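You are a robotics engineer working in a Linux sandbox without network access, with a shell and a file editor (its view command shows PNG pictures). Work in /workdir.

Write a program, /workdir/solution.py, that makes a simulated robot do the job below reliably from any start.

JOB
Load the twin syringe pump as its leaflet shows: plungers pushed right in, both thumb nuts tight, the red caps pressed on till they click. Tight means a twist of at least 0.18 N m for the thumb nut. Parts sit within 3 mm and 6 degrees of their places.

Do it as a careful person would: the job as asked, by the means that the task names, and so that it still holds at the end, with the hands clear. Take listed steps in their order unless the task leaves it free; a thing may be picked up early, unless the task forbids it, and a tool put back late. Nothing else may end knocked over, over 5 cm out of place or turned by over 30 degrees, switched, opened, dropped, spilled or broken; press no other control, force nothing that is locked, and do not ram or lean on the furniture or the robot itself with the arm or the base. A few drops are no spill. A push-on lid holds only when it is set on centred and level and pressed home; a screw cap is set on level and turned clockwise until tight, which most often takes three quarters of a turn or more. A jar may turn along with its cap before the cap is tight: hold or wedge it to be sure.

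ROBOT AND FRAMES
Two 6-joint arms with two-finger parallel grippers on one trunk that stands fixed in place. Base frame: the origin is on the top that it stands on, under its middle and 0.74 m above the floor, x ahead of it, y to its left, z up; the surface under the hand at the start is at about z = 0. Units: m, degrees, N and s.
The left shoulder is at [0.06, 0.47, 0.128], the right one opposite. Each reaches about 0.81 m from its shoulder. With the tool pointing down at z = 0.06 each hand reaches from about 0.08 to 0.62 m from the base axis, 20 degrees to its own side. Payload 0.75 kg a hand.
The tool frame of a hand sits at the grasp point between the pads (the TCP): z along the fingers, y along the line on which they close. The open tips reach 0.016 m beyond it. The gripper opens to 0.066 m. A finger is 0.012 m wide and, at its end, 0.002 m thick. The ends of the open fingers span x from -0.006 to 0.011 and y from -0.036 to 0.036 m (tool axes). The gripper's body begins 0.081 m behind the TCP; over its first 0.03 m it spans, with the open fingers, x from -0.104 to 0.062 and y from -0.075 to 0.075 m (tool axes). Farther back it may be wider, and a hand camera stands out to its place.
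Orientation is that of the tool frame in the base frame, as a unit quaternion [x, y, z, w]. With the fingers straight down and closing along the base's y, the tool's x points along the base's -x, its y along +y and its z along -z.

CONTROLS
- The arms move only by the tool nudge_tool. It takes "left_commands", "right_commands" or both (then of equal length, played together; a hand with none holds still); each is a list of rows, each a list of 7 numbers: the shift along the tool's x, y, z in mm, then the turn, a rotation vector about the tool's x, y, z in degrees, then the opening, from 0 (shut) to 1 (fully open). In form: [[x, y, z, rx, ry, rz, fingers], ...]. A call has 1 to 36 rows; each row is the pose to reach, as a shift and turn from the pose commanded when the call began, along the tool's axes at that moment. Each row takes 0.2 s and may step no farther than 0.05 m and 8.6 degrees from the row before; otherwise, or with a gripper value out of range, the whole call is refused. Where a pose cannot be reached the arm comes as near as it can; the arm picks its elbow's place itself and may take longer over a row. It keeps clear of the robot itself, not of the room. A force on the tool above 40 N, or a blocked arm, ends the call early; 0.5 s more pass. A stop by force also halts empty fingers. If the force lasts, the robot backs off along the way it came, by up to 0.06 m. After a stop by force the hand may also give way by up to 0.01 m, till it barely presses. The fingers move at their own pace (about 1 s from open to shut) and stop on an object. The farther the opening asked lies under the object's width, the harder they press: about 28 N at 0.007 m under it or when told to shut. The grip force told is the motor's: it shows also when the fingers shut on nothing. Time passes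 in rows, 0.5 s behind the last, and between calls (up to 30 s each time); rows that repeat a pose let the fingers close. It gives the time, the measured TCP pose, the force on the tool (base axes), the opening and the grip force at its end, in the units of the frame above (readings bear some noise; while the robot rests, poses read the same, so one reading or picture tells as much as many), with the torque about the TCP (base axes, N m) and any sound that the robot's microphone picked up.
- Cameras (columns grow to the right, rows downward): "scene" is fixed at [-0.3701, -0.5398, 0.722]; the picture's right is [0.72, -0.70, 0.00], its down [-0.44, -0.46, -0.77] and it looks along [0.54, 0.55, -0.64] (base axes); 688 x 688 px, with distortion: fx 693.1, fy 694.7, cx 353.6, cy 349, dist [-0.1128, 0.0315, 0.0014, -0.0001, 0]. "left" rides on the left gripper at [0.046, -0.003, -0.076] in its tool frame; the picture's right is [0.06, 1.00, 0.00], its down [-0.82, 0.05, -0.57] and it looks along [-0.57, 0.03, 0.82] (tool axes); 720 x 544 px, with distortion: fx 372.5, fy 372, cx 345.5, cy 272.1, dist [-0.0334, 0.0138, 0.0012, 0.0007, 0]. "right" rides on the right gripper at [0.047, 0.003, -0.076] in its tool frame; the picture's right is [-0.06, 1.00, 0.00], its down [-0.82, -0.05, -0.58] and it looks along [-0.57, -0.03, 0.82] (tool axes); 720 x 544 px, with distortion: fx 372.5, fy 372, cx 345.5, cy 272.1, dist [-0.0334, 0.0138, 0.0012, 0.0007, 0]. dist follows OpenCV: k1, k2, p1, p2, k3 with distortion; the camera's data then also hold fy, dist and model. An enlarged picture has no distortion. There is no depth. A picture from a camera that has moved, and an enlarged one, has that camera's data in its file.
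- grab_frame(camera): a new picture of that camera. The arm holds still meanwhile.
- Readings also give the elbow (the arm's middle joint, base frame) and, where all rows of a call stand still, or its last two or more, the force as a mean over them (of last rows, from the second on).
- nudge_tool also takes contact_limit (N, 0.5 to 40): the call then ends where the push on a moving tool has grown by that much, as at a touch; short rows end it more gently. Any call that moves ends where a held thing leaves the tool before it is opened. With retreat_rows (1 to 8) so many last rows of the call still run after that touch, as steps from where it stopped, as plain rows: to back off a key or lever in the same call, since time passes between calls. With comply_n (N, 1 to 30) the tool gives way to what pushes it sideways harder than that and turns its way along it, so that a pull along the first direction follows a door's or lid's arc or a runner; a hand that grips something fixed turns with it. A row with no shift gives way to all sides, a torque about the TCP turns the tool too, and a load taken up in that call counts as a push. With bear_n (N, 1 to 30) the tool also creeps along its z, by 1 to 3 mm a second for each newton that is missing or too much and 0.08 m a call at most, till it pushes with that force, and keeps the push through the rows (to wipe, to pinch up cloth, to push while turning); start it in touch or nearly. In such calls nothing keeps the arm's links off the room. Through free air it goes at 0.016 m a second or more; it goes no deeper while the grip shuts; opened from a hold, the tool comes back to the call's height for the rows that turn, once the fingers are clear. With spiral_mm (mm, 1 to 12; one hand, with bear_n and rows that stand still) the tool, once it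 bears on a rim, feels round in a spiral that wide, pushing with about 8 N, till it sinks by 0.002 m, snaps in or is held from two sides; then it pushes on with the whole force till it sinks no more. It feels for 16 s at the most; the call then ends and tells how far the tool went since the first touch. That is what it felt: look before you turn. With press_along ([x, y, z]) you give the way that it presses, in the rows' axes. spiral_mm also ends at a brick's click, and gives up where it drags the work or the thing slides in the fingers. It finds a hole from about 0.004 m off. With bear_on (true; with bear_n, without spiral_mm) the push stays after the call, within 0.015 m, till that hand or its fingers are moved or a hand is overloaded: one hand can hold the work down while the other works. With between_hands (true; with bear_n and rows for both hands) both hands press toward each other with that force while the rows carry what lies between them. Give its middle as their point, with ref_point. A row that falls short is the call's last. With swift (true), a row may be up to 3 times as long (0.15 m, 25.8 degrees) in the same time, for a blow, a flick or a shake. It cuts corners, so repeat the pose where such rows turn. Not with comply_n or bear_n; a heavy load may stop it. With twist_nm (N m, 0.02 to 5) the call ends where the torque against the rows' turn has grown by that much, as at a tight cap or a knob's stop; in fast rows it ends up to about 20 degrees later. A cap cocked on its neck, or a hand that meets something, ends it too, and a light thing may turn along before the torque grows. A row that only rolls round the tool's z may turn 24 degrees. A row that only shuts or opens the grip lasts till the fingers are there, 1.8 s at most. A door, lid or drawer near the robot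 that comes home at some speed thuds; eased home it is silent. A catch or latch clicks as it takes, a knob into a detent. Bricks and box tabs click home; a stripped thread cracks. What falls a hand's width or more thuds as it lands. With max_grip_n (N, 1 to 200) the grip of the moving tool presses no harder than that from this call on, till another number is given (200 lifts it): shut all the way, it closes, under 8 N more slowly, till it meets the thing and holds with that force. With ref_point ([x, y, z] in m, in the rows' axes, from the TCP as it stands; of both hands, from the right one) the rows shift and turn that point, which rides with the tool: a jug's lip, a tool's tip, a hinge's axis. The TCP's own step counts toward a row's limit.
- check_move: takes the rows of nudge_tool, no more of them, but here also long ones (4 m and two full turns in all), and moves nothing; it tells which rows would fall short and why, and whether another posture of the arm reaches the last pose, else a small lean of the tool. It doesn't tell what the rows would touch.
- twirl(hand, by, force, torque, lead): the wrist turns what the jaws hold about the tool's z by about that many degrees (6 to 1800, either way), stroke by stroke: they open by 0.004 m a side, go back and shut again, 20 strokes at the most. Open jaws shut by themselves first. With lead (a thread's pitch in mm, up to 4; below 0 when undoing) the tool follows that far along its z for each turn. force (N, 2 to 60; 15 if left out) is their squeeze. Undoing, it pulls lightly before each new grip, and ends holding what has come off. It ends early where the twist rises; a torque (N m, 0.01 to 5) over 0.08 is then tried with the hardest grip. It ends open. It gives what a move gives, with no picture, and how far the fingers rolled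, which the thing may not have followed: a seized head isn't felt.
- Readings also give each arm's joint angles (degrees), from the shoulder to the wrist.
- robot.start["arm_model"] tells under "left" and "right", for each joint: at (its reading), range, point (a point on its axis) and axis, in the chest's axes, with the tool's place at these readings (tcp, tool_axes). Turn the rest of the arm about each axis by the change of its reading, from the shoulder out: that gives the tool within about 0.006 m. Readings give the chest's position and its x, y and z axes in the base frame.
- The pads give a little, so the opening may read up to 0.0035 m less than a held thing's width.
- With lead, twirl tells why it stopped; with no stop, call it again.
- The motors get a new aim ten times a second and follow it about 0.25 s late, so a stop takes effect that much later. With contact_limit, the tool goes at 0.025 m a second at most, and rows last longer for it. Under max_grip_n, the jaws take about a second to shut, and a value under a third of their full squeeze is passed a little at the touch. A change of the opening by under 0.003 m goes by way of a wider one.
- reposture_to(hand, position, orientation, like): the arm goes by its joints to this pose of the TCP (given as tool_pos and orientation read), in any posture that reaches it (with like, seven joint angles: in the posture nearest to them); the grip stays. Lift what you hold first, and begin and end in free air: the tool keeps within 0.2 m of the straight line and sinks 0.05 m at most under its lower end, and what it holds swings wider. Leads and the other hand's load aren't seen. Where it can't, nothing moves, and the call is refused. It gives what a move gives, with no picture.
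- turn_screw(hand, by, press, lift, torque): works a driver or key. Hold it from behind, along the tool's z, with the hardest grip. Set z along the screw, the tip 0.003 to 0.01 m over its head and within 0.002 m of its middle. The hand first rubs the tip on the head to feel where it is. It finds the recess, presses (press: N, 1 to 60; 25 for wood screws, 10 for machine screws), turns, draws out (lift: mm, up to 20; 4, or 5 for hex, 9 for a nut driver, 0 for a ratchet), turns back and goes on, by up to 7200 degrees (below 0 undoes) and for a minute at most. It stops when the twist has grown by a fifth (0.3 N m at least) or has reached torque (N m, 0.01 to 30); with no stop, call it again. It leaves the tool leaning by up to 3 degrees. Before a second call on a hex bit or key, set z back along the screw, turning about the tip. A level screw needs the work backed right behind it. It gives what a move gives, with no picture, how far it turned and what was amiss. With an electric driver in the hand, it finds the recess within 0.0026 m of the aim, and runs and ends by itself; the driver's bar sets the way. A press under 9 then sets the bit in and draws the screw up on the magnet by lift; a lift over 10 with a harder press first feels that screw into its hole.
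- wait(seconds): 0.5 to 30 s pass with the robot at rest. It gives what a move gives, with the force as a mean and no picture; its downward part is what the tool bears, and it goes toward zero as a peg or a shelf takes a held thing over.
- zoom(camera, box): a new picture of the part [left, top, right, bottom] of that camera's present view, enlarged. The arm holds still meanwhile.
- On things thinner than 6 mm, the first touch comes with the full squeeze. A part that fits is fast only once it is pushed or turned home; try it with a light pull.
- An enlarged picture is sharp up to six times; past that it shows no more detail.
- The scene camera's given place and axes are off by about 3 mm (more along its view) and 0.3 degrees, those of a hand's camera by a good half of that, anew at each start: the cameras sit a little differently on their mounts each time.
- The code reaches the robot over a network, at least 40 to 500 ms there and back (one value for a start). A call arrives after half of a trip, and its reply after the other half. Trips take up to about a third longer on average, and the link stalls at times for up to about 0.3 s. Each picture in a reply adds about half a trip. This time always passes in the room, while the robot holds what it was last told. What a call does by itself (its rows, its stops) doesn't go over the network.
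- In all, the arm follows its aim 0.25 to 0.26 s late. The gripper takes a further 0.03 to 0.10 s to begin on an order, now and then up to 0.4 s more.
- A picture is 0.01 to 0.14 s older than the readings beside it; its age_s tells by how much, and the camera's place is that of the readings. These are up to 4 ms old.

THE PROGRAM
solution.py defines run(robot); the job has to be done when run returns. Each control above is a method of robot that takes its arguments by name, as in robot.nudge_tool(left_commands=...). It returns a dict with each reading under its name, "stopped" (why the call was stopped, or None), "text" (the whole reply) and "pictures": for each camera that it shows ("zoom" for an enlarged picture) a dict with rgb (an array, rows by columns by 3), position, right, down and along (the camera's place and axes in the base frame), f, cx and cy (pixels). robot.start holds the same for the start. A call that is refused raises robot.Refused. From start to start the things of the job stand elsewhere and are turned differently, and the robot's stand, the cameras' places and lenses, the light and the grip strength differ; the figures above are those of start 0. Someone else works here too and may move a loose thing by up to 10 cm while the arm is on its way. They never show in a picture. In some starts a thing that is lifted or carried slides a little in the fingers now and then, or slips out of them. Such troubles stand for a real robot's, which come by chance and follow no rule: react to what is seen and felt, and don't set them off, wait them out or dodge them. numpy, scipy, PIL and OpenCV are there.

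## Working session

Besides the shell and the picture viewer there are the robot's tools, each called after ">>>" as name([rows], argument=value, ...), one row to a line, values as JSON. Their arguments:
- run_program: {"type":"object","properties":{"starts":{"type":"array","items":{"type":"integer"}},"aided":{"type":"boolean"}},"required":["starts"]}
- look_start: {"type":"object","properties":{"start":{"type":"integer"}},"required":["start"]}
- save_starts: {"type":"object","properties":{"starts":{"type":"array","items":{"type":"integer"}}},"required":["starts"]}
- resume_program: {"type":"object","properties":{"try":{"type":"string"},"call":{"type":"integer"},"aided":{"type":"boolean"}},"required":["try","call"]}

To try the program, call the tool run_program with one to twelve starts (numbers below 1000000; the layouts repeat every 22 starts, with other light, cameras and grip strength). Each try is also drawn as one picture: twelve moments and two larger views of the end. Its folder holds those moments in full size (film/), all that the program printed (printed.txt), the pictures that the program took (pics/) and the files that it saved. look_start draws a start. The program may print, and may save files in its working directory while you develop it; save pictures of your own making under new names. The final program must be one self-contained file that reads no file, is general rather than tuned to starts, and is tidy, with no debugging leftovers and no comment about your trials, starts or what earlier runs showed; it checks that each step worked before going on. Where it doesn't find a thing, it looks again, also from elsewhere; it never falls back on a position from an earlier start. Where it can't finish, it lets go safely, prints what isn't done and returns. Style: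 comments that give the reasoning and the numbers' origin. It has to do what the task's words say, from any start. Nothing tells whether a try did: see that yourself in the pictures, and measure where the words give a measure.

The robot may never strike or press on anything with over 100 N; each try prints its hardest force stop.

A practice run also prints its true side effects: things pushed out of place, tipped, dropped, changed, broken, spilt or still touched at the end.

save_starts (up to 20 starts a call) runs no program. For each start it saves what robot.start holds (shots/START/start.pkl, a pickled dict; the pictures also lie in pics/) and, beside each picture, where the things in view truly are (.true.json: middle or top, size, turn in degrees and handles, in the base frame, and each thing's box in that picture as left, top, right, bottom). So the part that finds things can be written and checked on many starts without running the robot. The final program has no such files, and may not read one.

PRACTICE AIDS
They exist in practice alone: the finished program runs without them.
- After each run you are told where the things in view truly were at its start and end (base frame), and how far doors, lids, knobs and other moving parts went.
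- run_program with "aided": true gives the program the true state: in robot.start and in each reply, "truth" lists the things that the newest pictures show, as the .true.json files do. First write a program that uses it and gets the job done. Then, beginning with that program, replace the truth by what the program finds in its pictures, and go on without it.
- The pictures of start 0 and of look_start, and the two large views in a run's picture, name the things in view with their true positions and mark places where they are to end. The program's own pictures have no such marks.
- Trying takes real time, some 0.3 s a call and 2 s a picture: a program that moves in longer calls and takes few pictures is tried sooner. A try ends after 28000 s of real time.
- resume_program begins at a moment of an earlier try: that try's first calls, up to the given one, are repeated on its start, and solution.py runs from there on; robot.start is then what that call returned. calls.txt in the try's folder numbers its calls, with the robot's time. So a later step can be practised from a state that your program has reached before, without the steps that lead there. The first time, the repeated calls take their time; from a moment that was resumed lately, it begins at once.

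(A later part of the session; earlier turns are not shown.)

```bash
cd /workdir && cat src/40_arm.py src/45_world.py
```

```text
# ----------------------------------------------------------------------------------------------
# The arms.
# ----------------------------------------------------------------------------------------------

# Links in m, from the robot's arm model: the upper arm runs 0.3 up and 0.06 ahead to the elbow.
UPPER_ARM, CRANK, FOREARM, HAND = np.hypot(.06, .3), np.degrees(np.arctan2(.06, .3)), 0.3, 0.2
# The joints' ranges less a few degrees. Near 0 the wrist's pitch is singular, so it stays above 15.
LOWEST, HIGHEST = np.array([-170, -98, 30, -170, 15, -168]), np.array([170, 66, 168, 170, 120, 168])
FULL_OPENING = 0.066
# N m a degree, from the torque that the robot reports against each joint's lag behind its aim.
STIFFNESS = np.array([0.75, 2.2, 3.3, 0.9, 1.5, 0.28])
# What the joints' true angles differ from their readings by: a part that stays for the whole start
# (degrees, then m of the shoulder's place), and a part that changes with the posture.
LASTING = np.r_[1.2, 1.2, 1.2, 2.5, 2.5, 2.5, 3 * MM, 3 * MM, 2 * MM]
PASSING = np.r_[.3, .3, .3, .7, .7, .7, 1.5 * MM, 1.5 * MM, 1.5 * MM]


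class Trouble(Exception):
    """A step did not go as meant; the text says what was seen or felt."""


class Arm:
    """One arm: its kinematics, its errors in the filter, and moves that allow for its friction.

    Joint angles are six, in degrees, each positive about its own axis.
    """

    def __init__(self, robot, belief, name):
        self.robot, self.belief, self.name = robot, belief, name
        self.shoulder = np.array([0.06, 0.47 if name == 'left' else -0.47, 0.128])
        self.slot, self.errors = belief.enrol(self, 18), np.zeros(18)
        belief.reset(self.slot, np.diag(np.r_[LASTING, PASSING] ** 2))
        self.note(robot.start)
        self.aim, self.looked_at = self.angles, self.angles
        self.play = np.zeros(6)
        self.fingers, self.load = min(self.opening / FULL_OPENING, 1), None
        self.eye = Body(belief, name)
        self.mount = inv(self.forward(self.angles)) @ Picture(robot.start['pictures'][name]).given
        self.eye.put(self.pose() @ self.mount, spread(1.8, 0.25), self)

    def forward(self, q):
        elbow = shift(self.shoulder) @ spin(Z, q[0]) @ spin(Y, q[1]) @ shift([.06, 0, .3])
        wrist = elbow @ spin(Y, q[2]) @ shift(FOREARM * Z)
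        return wrist @ spin(Z, q[3]) @ spin(Y, q[4]) @ spin(Z, q[5]) @ shift(HAND * Z)

    def inverse(self, poses):
        """Joint angles for one pose or many, elbow up; beyond reach the elbow is left straight."""
        wrist = poses[..., :3, 3] - HAND * poses[..., :3, 2] - self.shoulder
        out, up = np.hypot(wrist[..., 0], wrist[..., 1]), wrist[..., 2]
        bend = np.arccos(np.clip((out ** 2 + up ** 2 - UPPER_ARM ** 2 - FOREARM ** 2)
                                 / (2 * UPPER_ARM * FOREARM), -1, 1))
        yaw = np.arctan2(wrist[..., 1], wrist[..., 0])
        lean = np.arctan2(out, up) - np.arctan2(FOREARM * np.sin(bend), UPPER_ARM + FOREARM * np.cos(bend))
        forearm = Rotation.from_euler('ZY', np.stack([yaw, lean + bend], -1)).as_matrix()
        W = np.swapaxes(forearm, -1, -2) @ poses[..., :3, :3]
        q = [yaw, lean, bend, np.arctan2(W[..., 1, 2], W[..., 0, 2]), np.arccos(np.clip(W[..., 2, 2], -1, 1)),
             np.arctan2(W[..., 2, 1], -W[..., 2, 0])]
        return np.degrees(np.stack(q, -1)) + [0, -CRANK, CRANK, 0, 0, 0]

    def note(self, reply):
        self.reply = reply
        turn = Rotation.from_quat(reply[self.name + '_orientation']).as_matrix()
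        self.angles = self.inverse(frame(turn, reply[self.name + '_tool_pos']))
        self.opening = reply[self.name + '_opening']
        self.force = np.array(reply[self.name + '_force'])

    def pose(self, angles=None):
        """Where the tool truly is at these readings, as far as is known."""
        error = self.errors[:9] + self.errors[9:]
        return shift(error[6:]) @ self.forward((self.angles if angles is None else angles) + error[:6])

    def angles_for(self, poses):
        """The readings at which the tool truly is at these poses."""
        error = self.errors[:9] + self.errors[9:]
        return self.inverse(shift(-error[6:]) @ poses) - error[:6]

    def reaches(self, poses):
        q = self.angles_for(poses)
        return np.all((q > LOWEST) & (q < HIGHEST), -1)

    def forearms(self, poses):
        """Points along the forearm for each of these tool poses."""
        yaw, lean = np.radians(self.angles_for(poses)[:, :2] + [0, CRANK]).T
        elbow = self.shoulder + UPPER_ARM * np.c_[np.sin(lean) * np.cos(yaw), np.sin(lean) * np.sin(yaw), np.cos(lean)]
        return np.linspace(elbow, poses[:, :3, 3] - HAND * poses[:, :3, 2], 7, axis=1)

    def slope(self):
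        own = np.kron(np.eye(2), self.pose()[:3, :3].T) @ np.c_[self.jacobian(np.zeros(3)), np.eye(6, 3)]
        slope = np.zeros((6, len(self.belief.covariance)))
        slope[:, self.slot] = np.tile(own, 2)
        return slope

    def correct(self, change):
        self.errors = self.errors + change

    def note_picture(self, picture):
        """Takes the readings from a picture's camera pose, and loosens the filter for the way since
        the last: the posture's share of the error is forgotten over about 60 degrees of travel."""
        self.angles = self.inverse(picture.given @ inv(self.mount))
        kept = np.exp(-(np.linalg.norm(self.angles - self.looked_at) + 0.5) / 60)
        passing, covariance = slice(self.slot.start + 9, self.slot.stop), self.belief.covariance
        covariance[passing] *= kept
        covariance[:, passing] *= kept
        covariance[passing, passing] += np.diag(PASSING ** 2) * (1 - kept ** 2)
        self.errors[9:] *= kept
        self.looked_at = self.angles

    def friction(self):
        """How far (degrees) each joint trails its aim, as measured on slow ramps up and down.

        The shoulder's grows with the weight that it bears, and so with the wrist's reach.
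        """
        pose = self.pose()
        reach = np.hypot(*(pose[:3, 3] - HAND * pose[:3, 2] - self.shoulder)[:2])
        return np.array([0.3, max(1.5 * reach, 0.35), 0.3, 0.1, 0.15, 0.35])

    def send(self, aims, **options):
        """Sends joint aims as rows. Gives why the robot stopped them, or None."""
        for first in range(0, len(aims), 20):  # so that a call turns by less than half a turn
            start = self.forward(self.aim)
            steps = [step_between(start, self.forward(aim)) for aim in aims[first:first + 20]]
            rows = [[*map(float, np.r_[s[:3] / MM, np.degrees(s[3:]), self.fingers])] for s in steps]
            self.note(self.robot.nudge_tool(**{self.name + '_commands': rows}, **options))
            if self.reply['stopped']:
                self.aim, self.play = self.angles, np.zeros(6)
                return self.reply['stopped']
            self.aim = aims[first:first + 20][-1]
        return None

    def follow(self, path, **options):
        """Moves through these readings. A joint that turns back is first led across its friction."""
        band, play, passed, aim, aims = 0.85 * self.friction(), self.play, self.angles, self.aim, []
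        for angles in path:
            step = np.where(np.abs(angles - passed) > 0.03, angles - passed, 0)
            led = np.where(step > 0, np.maximum(play, band), np.where(step < 0, np.minimum(play, -band), play))
            aim, play, passed = aim + step + led - play, led, passed + step
            aims.append(aim)
        stopped = self.send(aims + aims[-1:] * (len(aims) > 2), **options)
        if not stopped:
            short = np.abs(path[-1] - path[0]).max() < 4
            self.play = np.clip(play + short * (passed - self.angles), -1.5 * band, 1.5 * band)
        return stopped

    def travel(self, path, **options):
        stopped = self.follow(path, **options)
        if stopped:
            raise Trouble(f'the {self.name} arm was stopped on its way: {stopped}')

    def line(self, pose, pace=10 * MM):
        """Readings along the straight line from here to a pose, a row (0.2 s) apart."""
        here = self.pose()
        distance, turn = apart(here, pose)
        rows = int(max(distance / pace, turn / 3)) + 1
        return self.angles_for(np.array([between(here, pose, (k + 1) / rows) for k in range(rows)]))

    def jacobian(self, point):
        """How a point of the tool shifts, and the tool turns (base axes), for a degree of each joint."""
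        here = self.pose() @ shift(point)
        steps = [step_between(here, self.pose(self.angles + 0.01 * j) @ shift(point)) for j in np.eye(6)]
        return np.kron(np.eye(2), here[:3, :3]) @ np.transpose(steps) / 0.01

    def miss(self, pose, point, free):
        """The shift (base axes) that a point of the tool lacks; along `free` it counts a fifth."""
        miss = apply(pose, point) - apply(self.pose(), point)
        return miss - 0.8 * free * (miss @ free)

    def trim(self, pose, point, free):
        """A small correction. The big joints stick and then jump, so the wrist does what it can."""
        here = self.pose()
        lacking = np.r_[apply(pose, point) - apply(here, point), here[:3, :3] @ step_between(here, pose)[3:]]
        weights = np.eye(6) / np.radians(1)
        weights[:3, :3] = (np.eye(3) - 0.8 * np.outer(free, free)) / (0.3 * MM)
        slope = weights @ self.jacobian(point)
        reluctance = np.diag(1 / np.array([.15, .1, .15, 1, 1, 1]) ** 2)
        step = np.linalg.solve(slope.T @ slope + reluctance, slope.T @ weights @ lacking)
        before, change = self.angles, step + self.lead(step, 0.7) - self.play
        stopped = self.send(np.linspace(self.aim, self.aim + change, 6)[1:])
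        if stopped:
            raise Trouble(f'the {self.name} arm was stopped: {stopped}')
        band = 1.3 * self.friction()
        self.play = np.clip(self.play + change - (self.angles - before), -band, band)

    def lead(self, step, share):
        """The lead over their friction that the joints need for this step; a slight one asks less."""
        band = share * self.friction()
        full = np.where(step > 0, np.maximum(self.play, band), np.minimum(self.play, -band))
        return self.play + np.minimum(np.abs(step) / 0.08, 1) * (full - self.play)

    def settle(self, pose, within=1 * MM, point=np.zeros(3), free=np.zeros(3), tries=7):
        """Goes straight to a pose in free air, then corrects till a point of the tool is there.

        Each move scatters by about 1 mm, so the corrections go on till one happens to end well.
        """
        for _ in range(tries):
            distance, turn = apart(self.pose() @ shift(point), pose @ shift(point))
            if np.linalg.norm(self.miss(pose, point, free)) < within and turn < 0.6 + 0.4 * within / MM:
                break
            if distance > 3.5 * MM or turn > 1:
                self.travel(self.line(pose))
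            else:
                self.trim(pose, point, free)

    def press(self, way, distance, force, point=np.zeros(3), pace=3 * MM):
        """Moves straight along `way`; where that sticks, it leans on with up to `force` newtons.

        The joints are springs, so a plain overshoot would also push sideways. The aims are
        instead set off by just what each joint needs for a force along `way` at the tool's point.
        Gives the distance gone, and ends with the load taken off.
        """
        start, gone, aimed, push, pushed = self.pose(), 0.0, 0.0, 0.0, np.zeros(6)

        def at(place):
            return self.angles_for(shift(way * place) @ start)
        for _ in range(int(distance / pace) * 3 + 12):
            ahead = min(gone + pace, distance + 0.5 * MM)
            straying = (at(gone) - self.angles) * (0.25 if push else 0.5)
            pushing = np.degrees(self.jacobian(point)[:3].T @ way) * push / STIFFNESS
            led = self.lead((at(gone + pace) - at(gone)) / 2, 0.85)
            change = at(ahead) - at(aimed) + straying + pushing - pushed + led - self.play
            self.play, aimed, pushed, before = led, ahead, pushing, gone
            if self.send(np.linspace(self.aim, self.aim + change, 5)[1:]):
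                return (self.pose() - start)[:3, 3] @ way
            gone = (self.pose() - start)[:3, 3] @ way
            stuck = gone - before < 0.25 * (ahead - before)
            say('   press gone %.1f push %.1f' % (gone * 1e3, push), (self.pose() - shift(way * gone) @ start)[:3, 3] * 1e3, 'F', self.force)
            if gone > distance - 0.3 * MM or stuck and push >= force:
                break
            push = min(push + force / 3, force) if stuck else push
        self.send(np.linspace(self.aim, self.aim + at(gone) - at(aimed) - pushed - self.play, 4)[1:])
        self.play = np.zeros(6)
        return gone

    def grip(self, opening, **options):
        self.fingers = float(np.clip(opening / FULL_OPENING, 0, 1))
        return self.send([self.aim] * 2, **options)
# ----------------------------------------------------------------------------------------------
# The world: the things of the job, and looking at them.
# ----------------------------------------------------------------------------------------------

class World:
    def __init__(self, robot):
        self.robot, self.belief = robot, Belief()
        self.left, self.right = self.arms = [Arm(robot, self.belief, name) for name in ('left', 'right')]
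        self.scene = Body(self.belief, 'scene')
        self.scene.put(Picture(robot.start['pictures']['scene']).given, spread([3, 3, 5], 0.3))
        self.things = [Body(self.belief, shape.name, shape) for shape in
                       FIXTURES + (BARREL, BARREL, PLUNGER, PLUNGER, BAR, YOKE, CAP, CAP, NUT, NUT)]
        self.pump, self.board = self.things[:2]

    def known(self, *shapes):
        return [thing for thing in self.things if thing.found and (not shapes or thing.shape in shapes)]

    def window(self, eye, points, closest):
        """The part of a camera's view that takes in these points, at most so much enlarged."""
        lens = self.robot.start['pictures'][eye.name]
        size = np.array(np.shape(lens['rgb'])[1::-1], float)
        if points is None:
            return [0, 0, *map(int, size)]
        seen = apply(inv(eye.pose()), points)
        flat = np.clip(seen[:, :2] / np.maximum(seen[:, 2:], 0.01), -1, 1)
        flat *= 1 + lens['dist'][0] * (flat ** 2).sum(1, keepdims=True)
        pixels = np.clip(flat * lens['f'] + [lens['cx'], lens['cy']], 0, size)
        low, high = pixels.min(0), pixels.max(0)
        half = size / 2 * np.clip(((high - low + 60) / size).max(), 1 / closest, 1)
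        centre = np.clip((low + high) / 2, half, size - half)
        return [int(v) for v in np.r_[centre - half, centre + half]]

    def picture(self, eye, points=None, closest=2.0):
        reply = self.robot.zoom(camera=eye.name, box=self.window(eye, points, closest))
        picture = Picture(reply['pictures']['zoom'])
        if eye.parent:
            eye.parent.note_picture(picture)
            picture.hide(finger_solids(eye.parent.opening), inv(eye.local), int(picture.f / 70))
        return picture

    def fit(self, picture, eye, things, others=()):
        """A fit of these things; the others only hide them and stand behind them."""
        view = inv(eye.pose())
        bodies = list(things) + [other for other in others if other not in things]
        poses = [view @ body.pose() for body in bodies]
        seen_from = eye.slope()
        slopes = np.array([body.slope() - adjoint(inv(pose)) @ seen_from for body, pose in zip(bodies, poses)])
        gain = self.belief.gain(np.concatenate(slopes[:len(things)]))
        return Fit(picture, [(body.shape.solids, pose) for body, pose in zip(bodies, poses)], slopes @ gain), gain

    def adopt(self, fit, gain, eye, things):
        """Takes a fit into the filter. The second round mends what linearising left over."""
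        self.belief.correct(gain @ fit.z)
        left = [step_between(inv(eye.pose()) @ thing.pose(), pose) for thing, (_, pose) in zip(things, fit.placed())]
        weights = np.tile([1, 1, 1, 0.05, 0.05, 0.05], len(things))
        moves = np.concatenate(fit.moves[:len(things)]) * weights[:, None]
        slack = np.eye(len(fit.z)) * (0.1 * MM) ** 2
        self.belief.correct(gain @ np.linalg.solve(moves.T @ moves + slack, moves.T @ (np.ravel(left) * weights)))
        self.belief.narrow(gain, fit.covariance)

    def match(self, picture, eye, things):
        """Fits these things, with the pump and the board as landmarks; gives those that show."""
        view = inv(eye.pose())
        others = [thing for thing in self.known() if picture.takes_in(thing.shape, view @ thing.pose())]
        things = [thing for thing in others if thing in things or thing in (self.pump, self.board)]
        while things:
            for thing in things:
                thing.loosen(lying(thing.pose(), 0.1, 0.05, 0.03) if thing.shape in FIXTURES else spread(0.2, 0.2))
            fit, gain = self.fit(picture, eye, things, others)
            fit.solve(list(range(len(things))))
            support = np.where(fit.count > 8, fit.support, 0)[:len(things)]
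            if support.min() > 0.5:
                self.adopt(fit, gain, eye, things)
                break
            things.pop(support.argmin())
        return things

    def look(self, eye, things, points=None, closest=2.0):
        return self.match(self.picture(eye, points, closest), eye, things)

    def calibrate(self, arm):
        """Finds how a hand camera sits on its mount, from the outlines of the fingers' ends."""
        reply = self.robot.zoom(camera=arm.name, box=self.window(arm.eye, None, 1))
        ends = [solid for k, solid in enumerate(finger_solids(arm.opening)) if k % 3 == 0]
        slope = np.zeros((6, len(self.belief.covariance)))
        slope[:, arm.eye.slot] = -adjoint(arm.eye.local)
        gain = self.belief.gain(slope)
        picture = Picture(reply['pictures']['zoom'])
        rest = [solid for k, solid in enumerate(finger_solids(arm.opening)) if k % 3]
        picture.hide(rest, inv(arm.eye.local), 12)
        fit = Fit(picture, [(ends, inv(arm.eye.local))], (slope @ gain)[None])
        if fit.solve([0], good=0.6) > 0.35:
            self.belief.correct(gain @ fit.z)
            self.belief.narrow(gain, fit.covariance)
        return fit
```

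```bash
cd /workdir && cat src/50_plan.py src/55_find.py
```

```text
# ----------------------------------------------------------------------------------------------
# Planning: which hand takes a part how, and by which way it gets there without touching anything.
# ----------------------------------------------------------------------------------------------

def probes(solids, spacing):
    """Points along the edges of these solids."""
    points = []
    for solid in solids:
        for a, b in solid.corners[solid.edges]:
            points.append(np.linspace(a, b, int(np.linalg.norm(b - a) / spacing) + 2))
    return np.unique(np.concatenate(points).round(4), axis=0)


# The gripper's body as the robot's description spans it, its camera, and the wrist behind them.
GRIPPER = [box('black', -104, 62, -75, 75, -111, -81), box('black', 25, 68, -22, 22, -100, -63),
           turned('black', [(-200, 40), (-111, 40)], 'z', sides=6)]
# The robot's own fixtures: the camera mast, leaning back from the origin, and an arm's foot.
MAST = [turned('black', [(0, 52), (30, 52)], 'z', sides=8),
        Solid('black', rectangle(-25, 25, -25, 25, 30), rectangle(-125, -75, -25, 25, 400))]
FOOT = [turned('black', [(0, 105), (20, 105)], 'z', sides=8), turned('black', [(20, 60), (160, 60)], 'z', sides=8)]

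TABLE = np.array([[-0.12, -0.62], [0.62, 0.62]])  # the corners of what the hands can reach of it


@functools.cache
def hand_model(opening):
    """The solids of a hand, and points on them that lie closest together at the fingertips."""
    fingers = finger_solids(opening)
    return fingers + GRIPPER, np.r_[probes(fingers[0::3], 0.008), probes(fingers[1::3] + fingers[2::3], 0.025),
                                    probes(GRIPPER, 0.035)]


class Room:
    """What a hand has to keep clear of, as things stand now."""

    def __init__(self, world, without=None, hands=()):
        self.placed = [(MAST, np.eye(4))] + [(FOOT, shift(arm.shoulder * [1, 1, 0])) for arm in world.arms]
        self.placed += [(GRIPPER + finger_solids(arm.opening), arm.pose()) for arm in hands]
        self.placed += [(thing.shape.bulk, thing.pose()) for thing in world.known() if thing is not without]
        self.corners = np.concatenate([apply(pose, s.corners) for solids, pose in self.placed for s in solids])

    def distance(self, points, beyond=0.03):
        """How far each point is from the table or a thing; far ones just get `beyond`."""
        flat = points.reshape(-1, 3)
        distance = np.minimum(flat[:, 2], beyond)
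        for solids, pose in self.placed:
            local = apply(inv(pose), flat)
            corners = np.concatenate([solid.corners for solid in solids])
            near = np.flatnonzero(np.all((local > corners.min(0) - beyond) & (local < corners.max(0) + beyond), 1))
            for solid in solids if len(near) else ():
                distance[near] = np.minimum(distance[near], solid.distance(local[near]))
        return distance.reshape(points.shape[:-1])

    def floor(self):
        """A function that tells the height of what stands at points of the table."""
        cell = 2 * MM
        heights = np.zeros((np.ptp(TABLE, axis=0)[::-1] / cell).astype(int), np.float32)
        pieces = [apply(pose, solid.corners) for solids, pose in self.placed for solid in solids]
        for corners in sorted(pieces, key=lambda corners: corners[:, 2].max()):
            outline = cv2.convexHull(((corners[:, :2] - TABLE[0]) / cell).astype(np.int32))
            cv2.fillConvexPoly(heights, outline, corners[:, 2].max())

        def height(points):
            u = np.clip((points[..., :2] - TABLE[0]) / cell, 0, np.array(heights.shape[::-1]) - 1).astype(int)
            return heights[u[..., 1], u[..., 0]]
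        return height

    def clearance(self, arm, tools, opening, load=None):
        """The room to spare at each tool pose. The body needs 6 mm more than the fingertips."""
        solids, points = hand_model(round(opening, 3))
        margin = 6 * MM * np.clip(-points[:, 2] / 0.08, 0, 1)
        if load is not None:
            carried = apply(load.local, probes(load.shape.bulk, 0.012))
            points, margin = np.r_[points, carried], np.r_[margin, np.zeros(len(carried))]
        spare = (self.distance(apply(tools, points)) - margin).min(1)
        spare = np.minimum(spare, self.distance(arm.forearms(tools), 0.07).min(1) - 0.04)
        near = np.linalg.norm(self.corners - tools[:, None, :3, 3], axis=2).min(0) < 0.17
        if near.any():
            corners = apply(np.linalg.inv(tools), self.corners[near])
            for solid in solids:
                spare = np.minimum(spare, solid.distance(corners).min(1) - 4 * MM * (solid in GRIPPER))
        return spare


def strain(arm, tools):
    """What speaks against each tool pose: a lean, a stretched or folded arm, a twisted wrist."""
    cost = np.full(tools.shape[:-2], np.inf)
    down = (tools[..., 2, 2] < -0.55) & (np.abs(tools[..., 2, 1]) < 0.55)
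    if down.any():
        T = tools[down]
        q = arm.angles_for(T)
        terms = [np.degrees(np.arccos(np.minimum(-T[:, 2, 2], 1))) / 30, np.degrees(np.arcsin(T[:, 2, 1])) / 8,
                 np.maximum(65 - q[:, 2], 0) / 18, np.maximum(q[:, 2] - 150, 0) / 12,
                 np.maximum(45 - q[:, 4], 0) / 20, q[:, 5] / 130]
        cost[down] = np.where(np.all((q > LOWEST + 4) & (q < HIGHEST - 4), 1), np.square(terms).sum(0), np.inf)
    return cost


def stances(arm, room, tools, opening, approach):
    """The cost of each tool pose, counting the room on its approach. The first axis lists choices
    of which one is enough, so only the three least strained are checked."""
    cost = strain(arm, tools)
    np.put_along_axis(cost, np.argsort(cost, 0)[3:], np.inf, 0)
    for offset in approach:
        open_ = np.isfinite(cost)
        if open_.any():
            moved = shift(offset) @ tools[open_]
            spare = room.clearance(arm, moved, opening)
            fine = (spare > 0.3 * MM) & arm.reaches(moved)
            cost[open_] += np.where(fine, np.maximum(1 - spare / (4 * MM), 0) ** 2, np.inf)
    return cost


def gape(shape):
    """The opening with which the fingers go round a part: 8 to 9 mm clear on either side."""
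    return min(shape.width + 0.017, FULL_OPENING)


FROM_ABOVE = [0 * Z, 0.025 * Z, 0.055 * Z]
RELAY_COST = 3  # as bad as a lean of 50 degrees


def clear_spots(world, room, shape):
    """Poses in which the part lies flat and free, in both arms' reach and well ahead of the mast."""
    board, slab, rest = world.board.pose(), BOARD.solids[0], shape.rests[0]
    poses = [shift([x, y, 0]) @ spin(Z, yaw) for x in np.arange(0.1, 0.4, 0.015) for y in np.arange(-0.18, 0.19, 0.02)
             for yaw in range(0, 360, 30 if shape is not NUT else 360)
             if max(np.hypot(*(arm.shoulder[:2] - [x, y])) for arm in world.arms) < 0.62]
    outline = apply(rest, probes(shape.bulk, 0.015)) * [1, 1, 0]
    poses = np.array(poses)
    poses[slab.distance(apply(inv(board) @ poses, outline + 0.005 * Z)).max(1) < -0.004, 2, 3] = slab.corners[:, 2].max()
    if shape in (BAR, YOKE):  # long enough to lie across a pair of rails, on the flats between their notches
        poses = np.r_[poses, [board @ shift(np.array(place) * MM) @ spin(Z, yaw)
                              for place in ((-55, 90, 24.1), (50, 90, 25.1)) for yaw in (90, -90)]]
    # Taken 9 mm up, the outline is 9 mm from what bears it: nothing else may come nearer.
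    return poses[room.distance(apply(poses, outline + 0.009 * Z)).min(1) > 0.008] @ rest


def plan(world, thing, seat, approach):
    """The next move of a part toward its seat: (arm, twin, grip, None) to bring it there, or with
    a pose in place of None, to lay it down where a hand can take it as the seat needs."""
    shape, room = thing.shape, Room(world, thing)
    holds = shape.twins[:, None] @ shape.grips
    taking = np.array([stances(arm, room, thing.pose() @ holds, gape(shape), FROM_ABOVE) for arm in world.arms])
    give = np.array([stances(arm, room, seat @ holds, shape.width + 0.01, approach).min(0) for arm in world.arms])
    take = taking.min(1)
    a, g = np.unravel_index((take + give).argmin(), take.shape)
    best, spot = take[a, g] + give[a, g], None
    say('plan', thing.name, 'take', take.min(1), 'give', give.min(1), 'direct', best, a, g)
    if best > take.min() + give.min() + RELAY_COST:
        spots = clear_spots(world, room, shape)
        # Each end keeps its twelve best grips, and the cost of each at every spot.
        ends = [np.transpose(np.unravel_index(np.argsort(cost, None)[:12], cost.shape)) for cost in (take, give)]
        first, second = [np.array([cost[i, k] + stances(world.arms[i], room, spots @ holds[:, k, None], gape(shape),
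                                                        FROM_ABOVE[::2]).min(0) for i, k in end])
                         for cost, end in zip((take, give), ends)]
        total = first.min(0) + second.min(0) + RELAY_COST
        if total.min(initial=np.inf) < best:
            k = total.argmin()
            best, spot, (a, g) = total[k], spots[k], ends[0][first[:, k].argmin()]
            say('  relay', best, a, g, spot[:3, 3] * 1e3, heading(spot[:3, 0]), len(spots), np.isfinite(total).sum())
    if not np.isfinite(best):
        raise Trouble(f'no hand can take the {thing.name} as it lies')
    return world.arms[a], shape.twins[taking[a, :, g].argmin()], shape.grips[g], spot


def tool_pose(point, facing, lean=0):
    """Fingers down, the camera looking toward the heading `facing`, the fingers leaning that way."""
    return shift(point) @ spin(Z, facing) @ spin(Y, 180 - lean)


def lookout(world, point, distance):
    """The arm and tool pose from which a hand's camera best sees a point, well above its fingers."""
    room, choices = Room(world), []
    for arm in (arm for arm in world.arms if arm.load is None):
        sighted = apply(arm.eye.local, distance * unit([0, -0.36, 1]))
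        tools = np.array([tool_pose(point, facing, lean) @ shift(-sighted)
                          for facing in range(0, 360, 20) for lean in (-25, -10, 5, 20)])
        cost = strain(arm, tools) + np.where(room.clearance(arm, tools, FULL_OPENING) > 0.02, 0, np.inf)
        cost += np.abs(arm.angles_for(tools) - arm.angles).max(1) / 60
        choices.append((cost.min(), arm, tools[cost.argmin()]))
    cost, arm, tool = min(choices, key=lambda choice: choice[0])
    return (arm, tool) if np.isfinite(cost) else None


def raised(arm, angles, height):
    """A posture this much higher, drawn in toward the shoulder where the arm is too short."""
    pose = shift(height * Z) @ arm.pose(angles)
    wrist = pose[:3, 3] - HAND * pose[:3, 2] - arm.shoulder
    out = np.hypot(*wrist[:2])
    pose[:2, 3] -= wrist[:2] / out * max(out - np.sqrt(max(0.57 ** 2 - wrist[2] ** 2, 0.01)), 0)
    return arm.angles_for(pose) if height else angles


def sweep(arm, stops):
    """Readings a row apart through these postures: at most 28 mm and 6.5 degrees, eased at the ends."""
    fine = np.concatenate([np.linspace(a, b, 24)[1:] for a, b in zip(stops, stops[1:])])
    fine = np.r_[stops[:1], fine]
    poses = [arm.forward(q) for q in fine]
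    run = np.cumsum([0] + [max(d / 0.028, a / 6.5) + 1e-6 for d, a in map(apart, poses, poses[1:])])
    rows = int(run[-1]) + 4
    speed = np.minimum(np.minimum(np.arange(1, rows + 1), np.arange(rows, 0, -1)) / 3, 1)
    marks = np.cumsum(speed) / speed.sum() * run[-1]
    return np.transpose([np.interp(marks, run, joint) for joint in fine.T])


def route(world, arm, pose):
    """A free way to a tool pose: straight in the joints, over what lies between, or round the mast."""
    room = Room(world, arm.load, [other for other in world.arms if other is not arm])
    goal = arm.angles_for(pose)
    ends = room.clearance(arm, np.array([arm.pose(), pose]), arm.opening, arm.load)
    best, heights = None, (0, .04, .09, .15, .22)
    for first, second, detour in sorted(itertools.product(heights, heights, (0, .1)), key=sum):
        stops = [arm.angles, raised(arm, arm.angles, first), raised(arm, goal, second), goal]
        if detour:
            halfway = arm.pose((stops[1] + stops[2]) / 2)
            halfway[0, 3] = 0.2  # between the mast and the leaflet
            stops.insert(2, arm.angles_for(halfway))
        path = sweep(arm, stops)
        tools = np.array([arm.pose(q) for q in path])
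        # Under way the arm trails and sags by a centimetre or two; near the ends less will do.
        gone = np.linalg.norm(tools[:, None, :3, 3] - [arm.pose()[:3, 3], pose[:3, 3]], axis=2)
        wanted = np.minimum((ends - 3 * MM + 0.25 * gone).min(1), 0.02)
        lacking = (wanted - room.clearance(arm, tools, arm.opening, arm.load)).max()
        if best is None or lacking < best[0]:
            best = lacking, path
        if lacking < 0:
            break
    if best[0] > 0.012:
        raise Trouble(f'there is no free way for the {arm.name} arm')
    return best[1]
# ----------------------------------------------------------------------------------------------
# Finding: every way in which a thing could lie is scored by colour; edges then confirm the best.
# ----------------------------------------------------------------------------------------------

# The paints that colour alone tells apart, common ones first; the first three are grounds.
TELLING = ('mat', 'board', 'white', 'dark', 'blue', 'red', 'orange', 'green')
LABELS = np.array([TELLING.index(name) if name in TELLING else -1
                   for name in ({'bright': 'white'}.get(paint, paint) for paint in PAINTS)])


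def tint(rgb):
    """Brightness and two colour ratios, as logarithms; the 0.04 keeps the grain of dark parts down."""
    red, green, blue = np.moveaxis(np.log(np.asarray(rgb, np.float32) + 0.04), -1, 0)
    return np.stack([(red + green + blue) / 3, red - green, blue - green], -1)


def paint_labels(picture):
    """The likeliest telling paint of each pixel, the mat being the measure of the light."""
    seen, paints = tint(cv2.blur(picture.rgb, (3, 3)) / 255), tint([PAINTS[name] for name in TELLING])
    mat = (np.abs(seen - paints[0]) < [0.7, 0.11, 0.11]).all(2) & (picture.hidden == 0)
    if mat.mean() > 0.02:
        seen += paints[0] - np.median(seen[mat], 0)
    # Vivid paints vary more in their ratios than grey ones.
    vivid = 0.07 + 0.2 * np.hypot(*paints[:, 1:].T)
    misfits = [(((seen - paint) / np.float32([0.4, v, v])) ** 2).sum(2) + 3 * np.log(v) for paint, v in zip(paints, vivid)]
    labels = np.argmin(misfits, 0)
    # Greys go by brightness alone: against the mat the board is at +0.2, and dark things at -0.25 or less.
    greys = np.array([3, 1, 2])[np.digitize(seen[..., 0] - paints[0, 0], [-0.08, 0.4])]
    return np.where(picture.hidden > 0, -1, np.where(np.isin(labels, [1, 2, 3]), greys, labels))


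def swatch(shape, rest):
    """Sample points of a lying shape: within each telling paint, and on a ring just outside it."""
    rng = np.random.default_rng(0)
    cell = np.abs(apply(rest, shape.corners)[:, :2]).max() / 50
    above = Picture(dict(rgb=np.zeros((160, 160, 3)), f=5 / cell, cx=80, cy=80, position=5 * Z,
                         right=X, down=-Y, along=-Z))
    pixels = np.indices((160, 160))[::-1].reshape(2, -1).T
    depth, paint, _ = cast(above, [(shape.solids, inv(above.given) @ rest)], pixels)
    top = np.maximum(5 - depth, 0).reshape(160, 160)
    points = np.c_[(pixels - 80) * [cell, -cell], np.maximum(top.ravel() - 3 * MM, 0)]
    label = np.where(np.isfinite(depth), LABELS[paint], -1)
    inside = {k: rng.choice(points[label == k], 32) for k in np.unique(label[label >= 0])}
    margin = min(int(3 * MM / cell) + 3, 20)
    near, far = (cv2.dilate(top, cv2.getStructuringElement(cv2.MORPH_ELLIPSE, (2 * m + 1,) * 2)).ravel()
                 for m in (margin, margin + 2))
    return inside, rng.choice(np.c_[points[:, :2], far][(far > 0) & (near == 0)], 32)


def lay(places, points):
    """Points of a lying shape at each of many places (x, y, z, yaw in rad)."""
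    x, y, z, yaw = places.T[..., None].astype(np.float32)
    u, v, w = points.T.astype(np.float32)
    return np.stack([x + np.cos(yaw) * u - np.sin(yaw) * v, y + np.sin(yaw) * u + np.cos(yaw) * v, z + w], -1)


class Finder:
    """Looks for things in one picture."""

    def __init__(self, world, picture, eye):
        self.world, self.picture, self.eye = world, picture, eye
        self.labels = paint_labels(picture)

    def evidence(self, label):
        """Where the picture shows a paint that no known thing accounts for."""
        shown = self.labels == label
        for thing in self.world.known():
            same = [solid for solid in thing.shape.solids
                    if LABELS[PAINT_INDEX[solid.paint]] == label or thing.shape is LEAFLET]
            shown &= self.picture.silhouette(same, inv(self.eye.pose()) @ thing.pose()) == 0
        return shown

    def sampler(self, mask, blur):
        """A function that reads the mask, blurred by so many metres of the table, at points."""
        view, scale = inv(self.eye.pose()).astype(np.float32), self.picture.f / (1.2 * self.eye.pose()[2, 3])
        width = int(3 * blur * scale) | 3
        image = np.pad(cv2.blur(mask.astype(np.float32), (width, width)), 1)

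        def read(points):
            u = np.clip(self.picture.project(apply(view, points)) + 1.5, 0, self.picture.size + 1).astype(int)
            return image[u[..., 1], u[..., 0]]
        return read

    def guesses(self, shape, rest, floor):
        """The best few (score, pose) of a shape that rests in this way on whatever is under it."""
        rng = np.random.default_rng(0)
        inside, ring = swatch(shape, rest)
        size = np.ptp(apply(rest, shape.corners)[:, :2], axis=0)
        step = np.clip(size.min() / 4, 0.004, 0.016)
        turn = min(2 * step / size.max(), 0.5)
        masks = [self.evidence(k) for k in inside] + [np.isin(self.labels, [k for k in range(3) if k not in inside])]
        feet = np.concatenate(list(inside.values()))

        def score(places, blur, every=1):
            *paints, ground = [self.sampler(mask, blur) for mask in masks]
            places[:, 2] = 0 if shape in FIXTURES else floor(lay(places, feet[::2 * every])).max(1)
            shares = [read(lay(places, points[::every])).mean(1) for read, points in zip(paints, inside.values())]
            # Seen aslant, the thing itself may hide a point of the ring or its foot, but not both.
            around = np.maximum(*[ground(lay(places, ring[::every] * [1, 1, up])) for up in (0, 1)]).mean(1)
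            # One picture leaves the height open, and lying high on something is the less likely.
            return np.prod(shares, 0) ** (1 / len(shares)) * (0.3 + 0.7 * around) * np.maximum(1 - 4 * places[:, 2], 0)

        # A first sieve: the centre of the shape's rarest paint has to fall near pixels of that paint.
        centre = inside[max(inside)].mean(0)
        grid = np.mgrid[tuple(slice(*ends, step) for ends in TABLE.T)].reshape(2, -1).T
        grid = np.c_[grid, centre[2] + floor(grid) * (shape not in FIXTURES)]
        promise = self.sampler(masks[-2], max(inside[max(inside)].std(0).max(), step))(grid)
        promise *= 0.1 + self.sampler(masks[-1], size.max() / 1.5)(grid)
        grid = grid[np.argsort(-promise)[:min((promise > 0.002).sum(), 1500)]]
        if not len(grid):
            return []
        yaws = np.arange(0, 2 * np.pi, turn)
        places = np.c_[np.repeat(grid, len(yaws), 0), np.tile(yaws, len(grid))]
        places[:, :2] = lay(places, -centre[None])[:, 0, :2]
        places = places[np.argsort(-score(places, step / 2.5, 4))[:2000]]
        for share, count in ((0.4, 24), (0.2, 10), (0.1, 6), (0, 6)):
            scores, kept = score(places, max(share * step, 1.5 * MM)), []
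            order = np.argsort(-scores)
            while len(order) and len(kept) < count:
                kept.append(order[0])
                away = places[order] - places[order[0]]
                order = order[np.hypot(*away[:, :2].T) + np.abs(np.sin(away[:, 3] / 2)) * size.max()
                              > max(3 * step, size.max() / 4)]
            if share:
                places = np.repeat(places[kept], 80, 0)
                places += share * rng.standard_normal(places.shape) * [step, step, 0, turn]
        return [(scores[k], shift(places[k, :3]) @ spin(Z, np.degrees(places[k, 3])) @ rest) for k in kept]

    def find(self, thing):
        """Gives a lost thing the pose that this picture bears out best, if any does."""
        shape, floor = thing.shape, Room(self.world).floor()
        # Things mostly lie the usual way up: another rest has to show clearly better.
        guesses = sorted([(score - 0.1 * (k > 0), pose) for k, rest in enumerate(shape.rests)
                          for score, pose in self.guesses(shape, rest, floor)], key=lambda guess: -guess[0])
        # The pump and the board stand level, the leaflet as nearly as it is known; parts may lie on an edge.
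        sink, rock = {PUMP: (.2, .05), BOARD: (.2, .05), LEAFLET: (1.5, .5)}.get(shape, (6, 5))
        doubt = spread([60, 60, sink], [rock, rock, 15])
        best = None
        for colour, pose in guesses[:6]:
            if colour < max(0.2, 0.6 * guesses[0][0]):
                break
            own = adjoint(frame(pose[:3, :3].T, shape.middle))
            thing.put(pose, own @ doubt @ own.T)
            fit, gain = self.world.fit(self.picture, self.eye, [thing], self.world.known())
            merit = fit.refine([0]) + 0.5 * colour
            say('   guess', thing.name, 'colour %.2f support %.2f/%d' % (colour, fit.support[0], fit.count[0]), thing.middle() * 1e3, '%.0f' % heading(pose[:3, 0]))
            if fit.support[0] > 0.55 and fit.count[0] > 8 and (best is None or merit > best[0]):
                best = merit, pose, own @ doubt @ own.T, fit, gain
        thing.lose()
        if best:
            thing.put(*best[1:3])
            self.world.adopt(*best[3:], self.eye, [thing])
        return thing.found
```

```bash
cd /workdir && cat src/60_task.py dev/tail.py dev/x1.py dev/x3.py dev/off.py dev/v.py
```

```text
# ----------------------------------------------------------------------------------------------
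# Handling: taking a part up, bringing it to a pose, letting it go.
# ----------------------------------------------------------------------------------------------

class Hands:
    def __init__(self, robot):
        self.robot, self.world = robot, World(robot)

    def go(self, arm, pose):
        arm.travel(route(self.world, arm, pose))

    def park(self, arm):
        pose = tool_pose([0.33, arm.shoulder[1], 0.33], 0)
        if apart(arm.pose(), pose)[0] > 0.04:
            self.go(arm, pose)

    def take_turn(self, arm):
        for other in self.world.arms:
            if other is not arm:
                self.park(other)

    def scan(self, eye, things, points=None):
        """One picture, searched for those of these things that are lost; true if none is left."""
        world = self.world
        picture = world.picture(eye, points, closest=6)
        world.match(picture, eye, [])
        finder = Finder(world, picture, eye)
        return all([thing.found or finder.find(thing) for thing in things])

    def scan_from_above(self, things, point, distance):
        view = lookout(self.world, np.r_[point[:2], 0.01], distance)
        if view:
            self.take_turn(view[0])
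            view[0].grip(FULL_OPENING)
            self.go(*view)
            return self.scan(view[0].eye, things)

    def search(self, things, near=None):
        """Looks for lost things: where one was last, with the scene camera, then all over the table."""
        world = self.world
        if near is not None and self.scan_from_above(things, near, 0.27):
            return
        for arm in world.arms:
            self.park(arm)
        for y0, y1 in ((-500, 50), (-100, 450)) if world.known() else ((-500, 450),):
            if self.scan(world.scene, things, box('mat', -50, 480, y0, y1, 0, 60).corners):
                return
        # Till the leaflet is known, the hands stay higher than its top.
        distance = 0.33 if world.known(LEAFLET) else 0.42
        for y, x in itertools.product((-0.36, -0.18, 0, 0.18, 0.36), (0.28, 0.08)):
            if self.scan_from_above(things, np.array([x, y]), distance):
                return
        raise Trouble('not found: ' + ', '.join(thing.name for thing in things if not thing.found))

    def survey(self):
        world = self.world
        for arm in world.arms:
            arm.grip(FULL_OPENING)
            arm.travel(sweep(arm, [arm.angles, raised(arm, arm.angles, max(0.33 - arm.pose()[2, 3], 0.01))]))
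        for arm in world.arms:
            self.park(arm)
            world.calibrate(arm)
        self.search(world.things[:3])
        self.search(world.things[3:])

    def see(self, arm, thing, *landmarks):
        """Looks at a thing with a hand's camera; true if it and the landmarks are where expected."""
        points = None if landmarks else apply(thing.pose(), thing.shape.corners)
        seen = self.world.look(arm.eye, [thing, *landmarks], points, closest=1.3)
        return all(one in seen for one in (thing, *landmarks))

    def pick(self, arm, thing, twin, grip):
        def tool(height):
            return shift(height * Z) @ thing.pose() @ twin @ grip
        self.take_turn(arm)
        arm.grip(gape(thing.shape))
        self.go(arm, tool(0.055))
        for height, within in ((0.055, 8), (0.022, 2)):
            arm.settle(tool(height), within * MM)
            if not self.see(arm, thing):
                return False
        arm.settle(tool(0), 1 * MM)
        self.see(arm, thing)
        arm.settle(tool(0), 1 * MM)
        arm.grip(0)
        thing.put(thing.pose() @ twin, spread(1.5, 2), arm)
        arm.load = thing
        arm.travel(arm.line(shift(0.05 * Z) @ arm.pose(), 8 * MM))
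        if not self.see(arm, thing):
            raise Trouble(f'the {thing.name} is not in the hand')
        say('held', step_between(inv(grip), thing.local) * U6, arm.opening, arm.reply[arm.name + '_finger_force'])
        return True

    def stance(self, arm, pose, approach):
        """The twin of the held part with which the hand is best placed at this pose."""
        thing = arm.load
        tools = pose @ thing.shape.twins @ inv(thing.local)
        cost = stances(arm, Room(self.world, thing), tools, thing.shape.width + 0.004, approach)
        if not np.isfinite(cost.min()):
            raise Trouble(f'the {thing.name} sits in the hand so that it cannot go to its place')
        return thing.shape.twins[cost.argmin()]

    def align(self, arm, goal, point, free, within=0.7 * MM, tries=5):
        """Brings a point of the held part to where it is at the pose `goal()`, by looks and moves."""
        thing = arm.load
        for _ in range(tries):
            arm.settle(goal() @ inv(thing.local), within, apply(thing.local, point), free)
            if not self.see(arm, thing, self.world.pump):
                raise Trouble(f'the {thing.name} and the pump do not show as expected')
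            miss = arm.miss(goal() @ inv(thing.local), apply(thing.local, point), free)
            say('align', miss / MM, step_between(goal(), thing.pose())[3:] * 57.3)
            if np.linalg.norm(miss) < 1.3 * within and apart(goal(), thing.pose())[1] < 1.5:
                return

    def release(self, arm, parent=None):
        thing, arm.load = arm.load, None
        thing.put(thing.pose(), spread(1.5, 2), parent)
        arm.grip(thing.shape.width + 0.01)
        arm.travel(arm.line(shift(0.045 * Z) @ arm.pose(), 8 * MM))

    def lay_down(self, arm, spot):
        thing = arm.load
        spot = spot @ self.stance(arm, spot, FROM_ABOVE)
        self.go(arm, shift(0.04 * Z) @ spot @ inv(thing.local))
        self.see(arm, thing, self.world.board)
        arm.settle(shift(0.008 * Z) @ spot @ inv(thing.local), 2 * MM)
        arm.press(-Z, 0.016, 2, apply(thing.local, thing.shape.middle))
        self.release(arm)
        self.see(arm, thing)

    def fetch(self, thing, seat, approach):
        """Gets a part into a hand that can bring it to its seat, by way of the table if need be."""
        for _ in range(6):
            arm, twin, grip, spot = plan(self.world, thing, seat, approach)
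            if not self.pick(arm, thing, twin, grip):
                last = thing.middle()
                thing.lose()
                self.search([thing], last)
                continue
            if spot is None:
                return arm
            self.lay_down(arm, spot)

# ======================================================================= DEV TAIL
import sys, os, time, pickle
sys.path.insert(0, '/workdir/dev')
np.set_printoptions(precision=1, suppress=True, linewidth=170)
DEV = dict(calls=0, pic=0, t0=time.time(), fit=None, quiet=False)
def say(*a):
    with open('log.txt', 'a') as o: print('[%d]' % DEV['calls'], *a, file=o)
class Spy:
    def __init__(s, robot): s._r = robot; s.start = robot.start; s.Refused = robot.Refused
    def __getattr__(s, n):
        f = getattr(s._r, n)
        def g(**k):
            r = f(**k); DEV['calls'] += 1; DEV['last'] = r
            with open('replies.txt', 'a') as o: o.write('--- %d %s %s\n%s\n' % (DEV['calls'], n, {a: b for a, b in k.items() if 'commands' not in a}, r['text']))
            if r.get('stopped'): say('STOPPED', n, r['stopped'])
            for l in r['text'].split('\n'):
                if 'sound' in l or 'heard' in l: say('SOUND', l)
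            return r
        return g
def draw(fit, gap=3):
    pic = fit.picture; im = pic.rgb.copy(); im[pic.hidden > 0] = im[pic.hidden > 0] // 4 * 3 + np.uint8([20, 0, 20])
    try:
        e = Edges(pic, fit.placed(), list(range(len(fit.things))), gap); u, _ = fit.linearise(e)
        for p, s in zip(u, e.signed): cv2.circle(im, tuple(np.round(p).astype(int)), 0, (255, 0, 255) if s else (0, 255, 255), 1)
    except Exception as x: pass
    return im
U6 = np.r_[1e3, 1e3, 1e3, 57.3, 57.3, 57.3]
_fit, _match, _picture = World.fit, World.match, World.picture
def fit_(s, *a, **k):
    r = _fit(s, *a, **k); DEV['fit'] = r[0]; DEV['fits'].append((r[0], [t.name for t in a[2]])); return r
def picture_(s, eye, *a, **k):
    p = _picture(s, eye, *a, **k); os.makedirs('v', exist_ok=True)
    DEV['shot'] = DEV['last']['pictures']['zoom']
    return p
def match_(s, picture, eye, things, *a, **k):
    DEV['fits'] = []; t = time.time(); b = {x: inv(eye.pose()) @ x.pose() for x in s.known()}; e0 = eye.pose()
    seen = _match(s, picture, eye, things, *a, **k)
    txt = ' | '.join(' '.join('%s %.2f/%d' % (n[:5], f.support[i], f.count[i]) for i, n in enumerate(names)) for f, names in DEV['fits'])
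    say('look', eye.name, txt, 'cam', step_between(e0, eye.pose()) * U6, '%.1fs' % (time.time() - t))
    if DEV['fits']: cv2.imwrite('v/%04d.jpg' % DEV['calls'], draw(DEV['fit'])[..., ::-1], [cv2.IMWRITE_JPEG_QUALITY, 92])
    with open('v/%04d.pkl' % DEV['calls'], 'wb') as o:
        sh = {k: v for k, v in DEV['shot'].items() if k != 'rgb'}
        pickle.dump(dict(shot=sh, jpg=cv2.imencode('.jpg', picture.rgb[..., ::-1], [cv2.IMWRITE_JPEG_QUALITY, 97, cv2.IMWRITE_JPEG_SAMPLING_FACTOR, cv2.IMWRITE_JPEG_SAMPLING_FACTOR_444])[1], eye=eye.name, cam=eye.pose(), mount=eye.local,
            opening=eye.parent.opening if eye.parent else None, angles=eye.parent.angles if eye.parent else None,
            things=[(x.name, inv(eye.pose()) @ x.pose(), b.get(x), x in seen, x.parent.name if x.parent else None) for x in s.known()]), o)
    return seen
DEV['fits'] = []
World.fit, World.match, World.picture = fit_, match_, picture_
SHAPES = {k: v for k, v in globals().items() if isinstance(v, Shape)}
CLASSES = {k: v for k, v in globals().items() if isinstance(v, type) and v.__module__ == Shape.__module__}
def save(job, tag):
    class P(pickle.Pickler):
        def persistent_id(s, o):
            if isinstance(o, Spy): return 'robot'
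            if isinstance(o, Shape): return [k for k, v in SHAPES.items() if v is o][0]
            if isinstance(o, type) and CLASSES.get(o.__name__) is o: return 'class ' + o.__name__
    os.makedirs('ck', exist_ok=True)
    w = job.world
    for a in w.arms: a.reply = {k: v for k, v in a.reply.items() if k != 'pictures'}
    with open('ck/%d.pkl' % DEV['calls'], 'wb') as o: P(o).dump((job, {k: v for k, v in w.robot.start.items()} if not os.path.exists('ck/start') else None))
    if not os.path.exists('ck/start'): open('ck/start', 'w').write(str(DEV['calls']))
    say('CHECKPOINT', tag)
def load(path, robot):
    class U(pickle.Unpickler):
        def persistent_load(s, k): return robot if k == 'robot' else CLASSES[k[6:]] if k.startswith('class ') else SHAPES[k]
    d = os.path.dirname(path)
    robot.start = U(open(d + '/' + open(d + '/start').read() + '.pkl', 'rb')).load()[1]
    DEV['calls'] = int(os.path.basename(path)[:-4])
    return U(open(path, 'rb')).load()[0]
def truth_init(w, tr):
    def put(shape, T, d): [t for t in w.things if t.shape is shape and not t.found][0].put(T, d)
    bs = [np.array(t['centre']) for t in tr if t['name'] == 'syringe barrel']
    for t in tr:
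        c = np.array(t['centre']); n = t['name']
        if n == 'syringe pump': put(PUMP, shift(c * [1, 1, 0] + [0, 0, .007]), spread([1, 1, .1], [.05, .05, .3]))
        if n == 'syringe barrel': put(BARREL, shift(c - [0, .0495, 0]), spread([1, 1, 1], [1, .1, 1]))
        if n == 'plunger': put(PLUNGER, shift(c - [0, .0625, 0]), spread([1, 1, 1], [1, .1, 1]))
        if n == 'tip cap': put(CAP, shift(c - [0, .011, 0]), spread([1, 1, 1], [1, .1, 1]))
        if n == 'thumb nut': put(NUT, shift(c - [0, 0, .007]), spread(1, [1 + t['tilt'], 1 + t['tilt'], .1]))
        if n == 'clamp bar': put(BAR, frame(rot(Z, t['yaw'] + 90), c - [0, 0, .0045]), spread(1, 1 + t['tilt']))
        if n == 'pusher yoke': put(YOKE, frame(rot(Z, t['yaw'] + 90), c) @ shift([0, -.007, -.0175]), spread(1, 1 + t['tilt']))
    put(BOARD, shift(np.mean(bs, 0) * [1, 1, 0] + [.055, -.091, 0]), spread([2, 2, .1], [.05, .05, 1.5]))
def status(job,thing,tag=''):
    T=inv(job.world.pump.pose())@thing.pose(); say('  ==',tag,thing.name,T[:3,3]*1e3,'y',T[:3,1]*57.3,'z',T[:3,2]*57.3)
def S(*p): return shift(np.array(p)*MM)
def down(job,thing,seat,gap,point,force=4,keep=False):
    w=job.world; app=[0*Z,.02*Z,.05*Z]
    arm=job.fetch(thing,w.pump.pose()@seat,app); tw=job.stance(arm,w.pump.pose()@seat,app)
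    goal=lambda h=0: shift(h*MM*Z)@w.pump.pose()@seat@tw
    job.go(arm,goal(gap+25)@inv(thing.local))
    job.align(arm,lambda:goal(gap+15),point,Z,4*MM,2)
    job.align(arm,lambda:goal(gap),point,Z)
    save(job,'aligned '+thing.name)
    if keep: return arm
    left=(thing.pose()-goal())[2,3]
    arm.press(-Z,left+2*MM,force,apply(thing.local,point))
    job.see(arm,thing,w.pump); status(job,thing,'pressed')
    job.release(arm,w.pump); job.see(arm,thing,w.pump); status(job,thing,'released')
def begin(robot):
    job=Hands(Spy(robot)); job.survey(); return job
def run(robot):
    job=load('/workdir/runs/015_start0/ck/81.pkl',Spy(robot)); w=job.world; w.things[2].local[2,3]-=.017
    save(job,'bar'); down(job,w.known(BAR)[0],S(0,12,84.5),24,np.zeros(3))
    save(job,'nut'); arm=down(job,w.known(NUT)[0],S(0,12,93),16,np.zeros(3),keep=True)
    save(job,'end')
import glob,os
os.environ['OMP_NUM_THREADS']='1'
for f in sorted(glob.glob('/workdir/src/[0-9]*.py'))+['/workdir/dev/tail.py','/workdir/dev/x1.py']: exec(compile(open(f).read(),f,'exec'))
say=print
class NoRobot: start=None; Refused=Exception
def ck(run,n): return load(glob.glob(f'/workdir/runs/{run}*/ck/{n}.pkl')[0],Spy(NoRobot()))
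import sys,glob,cv2,pickle,numpy as np
sys.path.insert(0,'/workdir/dev')
from sheet import sheet
# v.py RUN 1,2,3 [cols] [scale] [raw]
d=sys.argv[1]; d=d if '/' in d else sorted(glob.glob('/workdir/runs/'+d+'*'))[-1]
ids=[int(x) for x in sys.argv[2].split(',')]
raw=len(sys.argv)>5
ims=[(cv2.imdecode(pickle.load(open(f'{d}/v/{i:04d}.pkl','rb'))['jpg'],1) if raw else cv2.imread(f'{d}/v/{i:04d}.jpg'))[...,::-1] for i in ids]
sheet(ims,int(sys.argv[3]) if len(sys.argv)>3 else 2,'/tmp/a.png',float(sys.argv[4]) if len(sys.argv)>4 else 1,ids)
```

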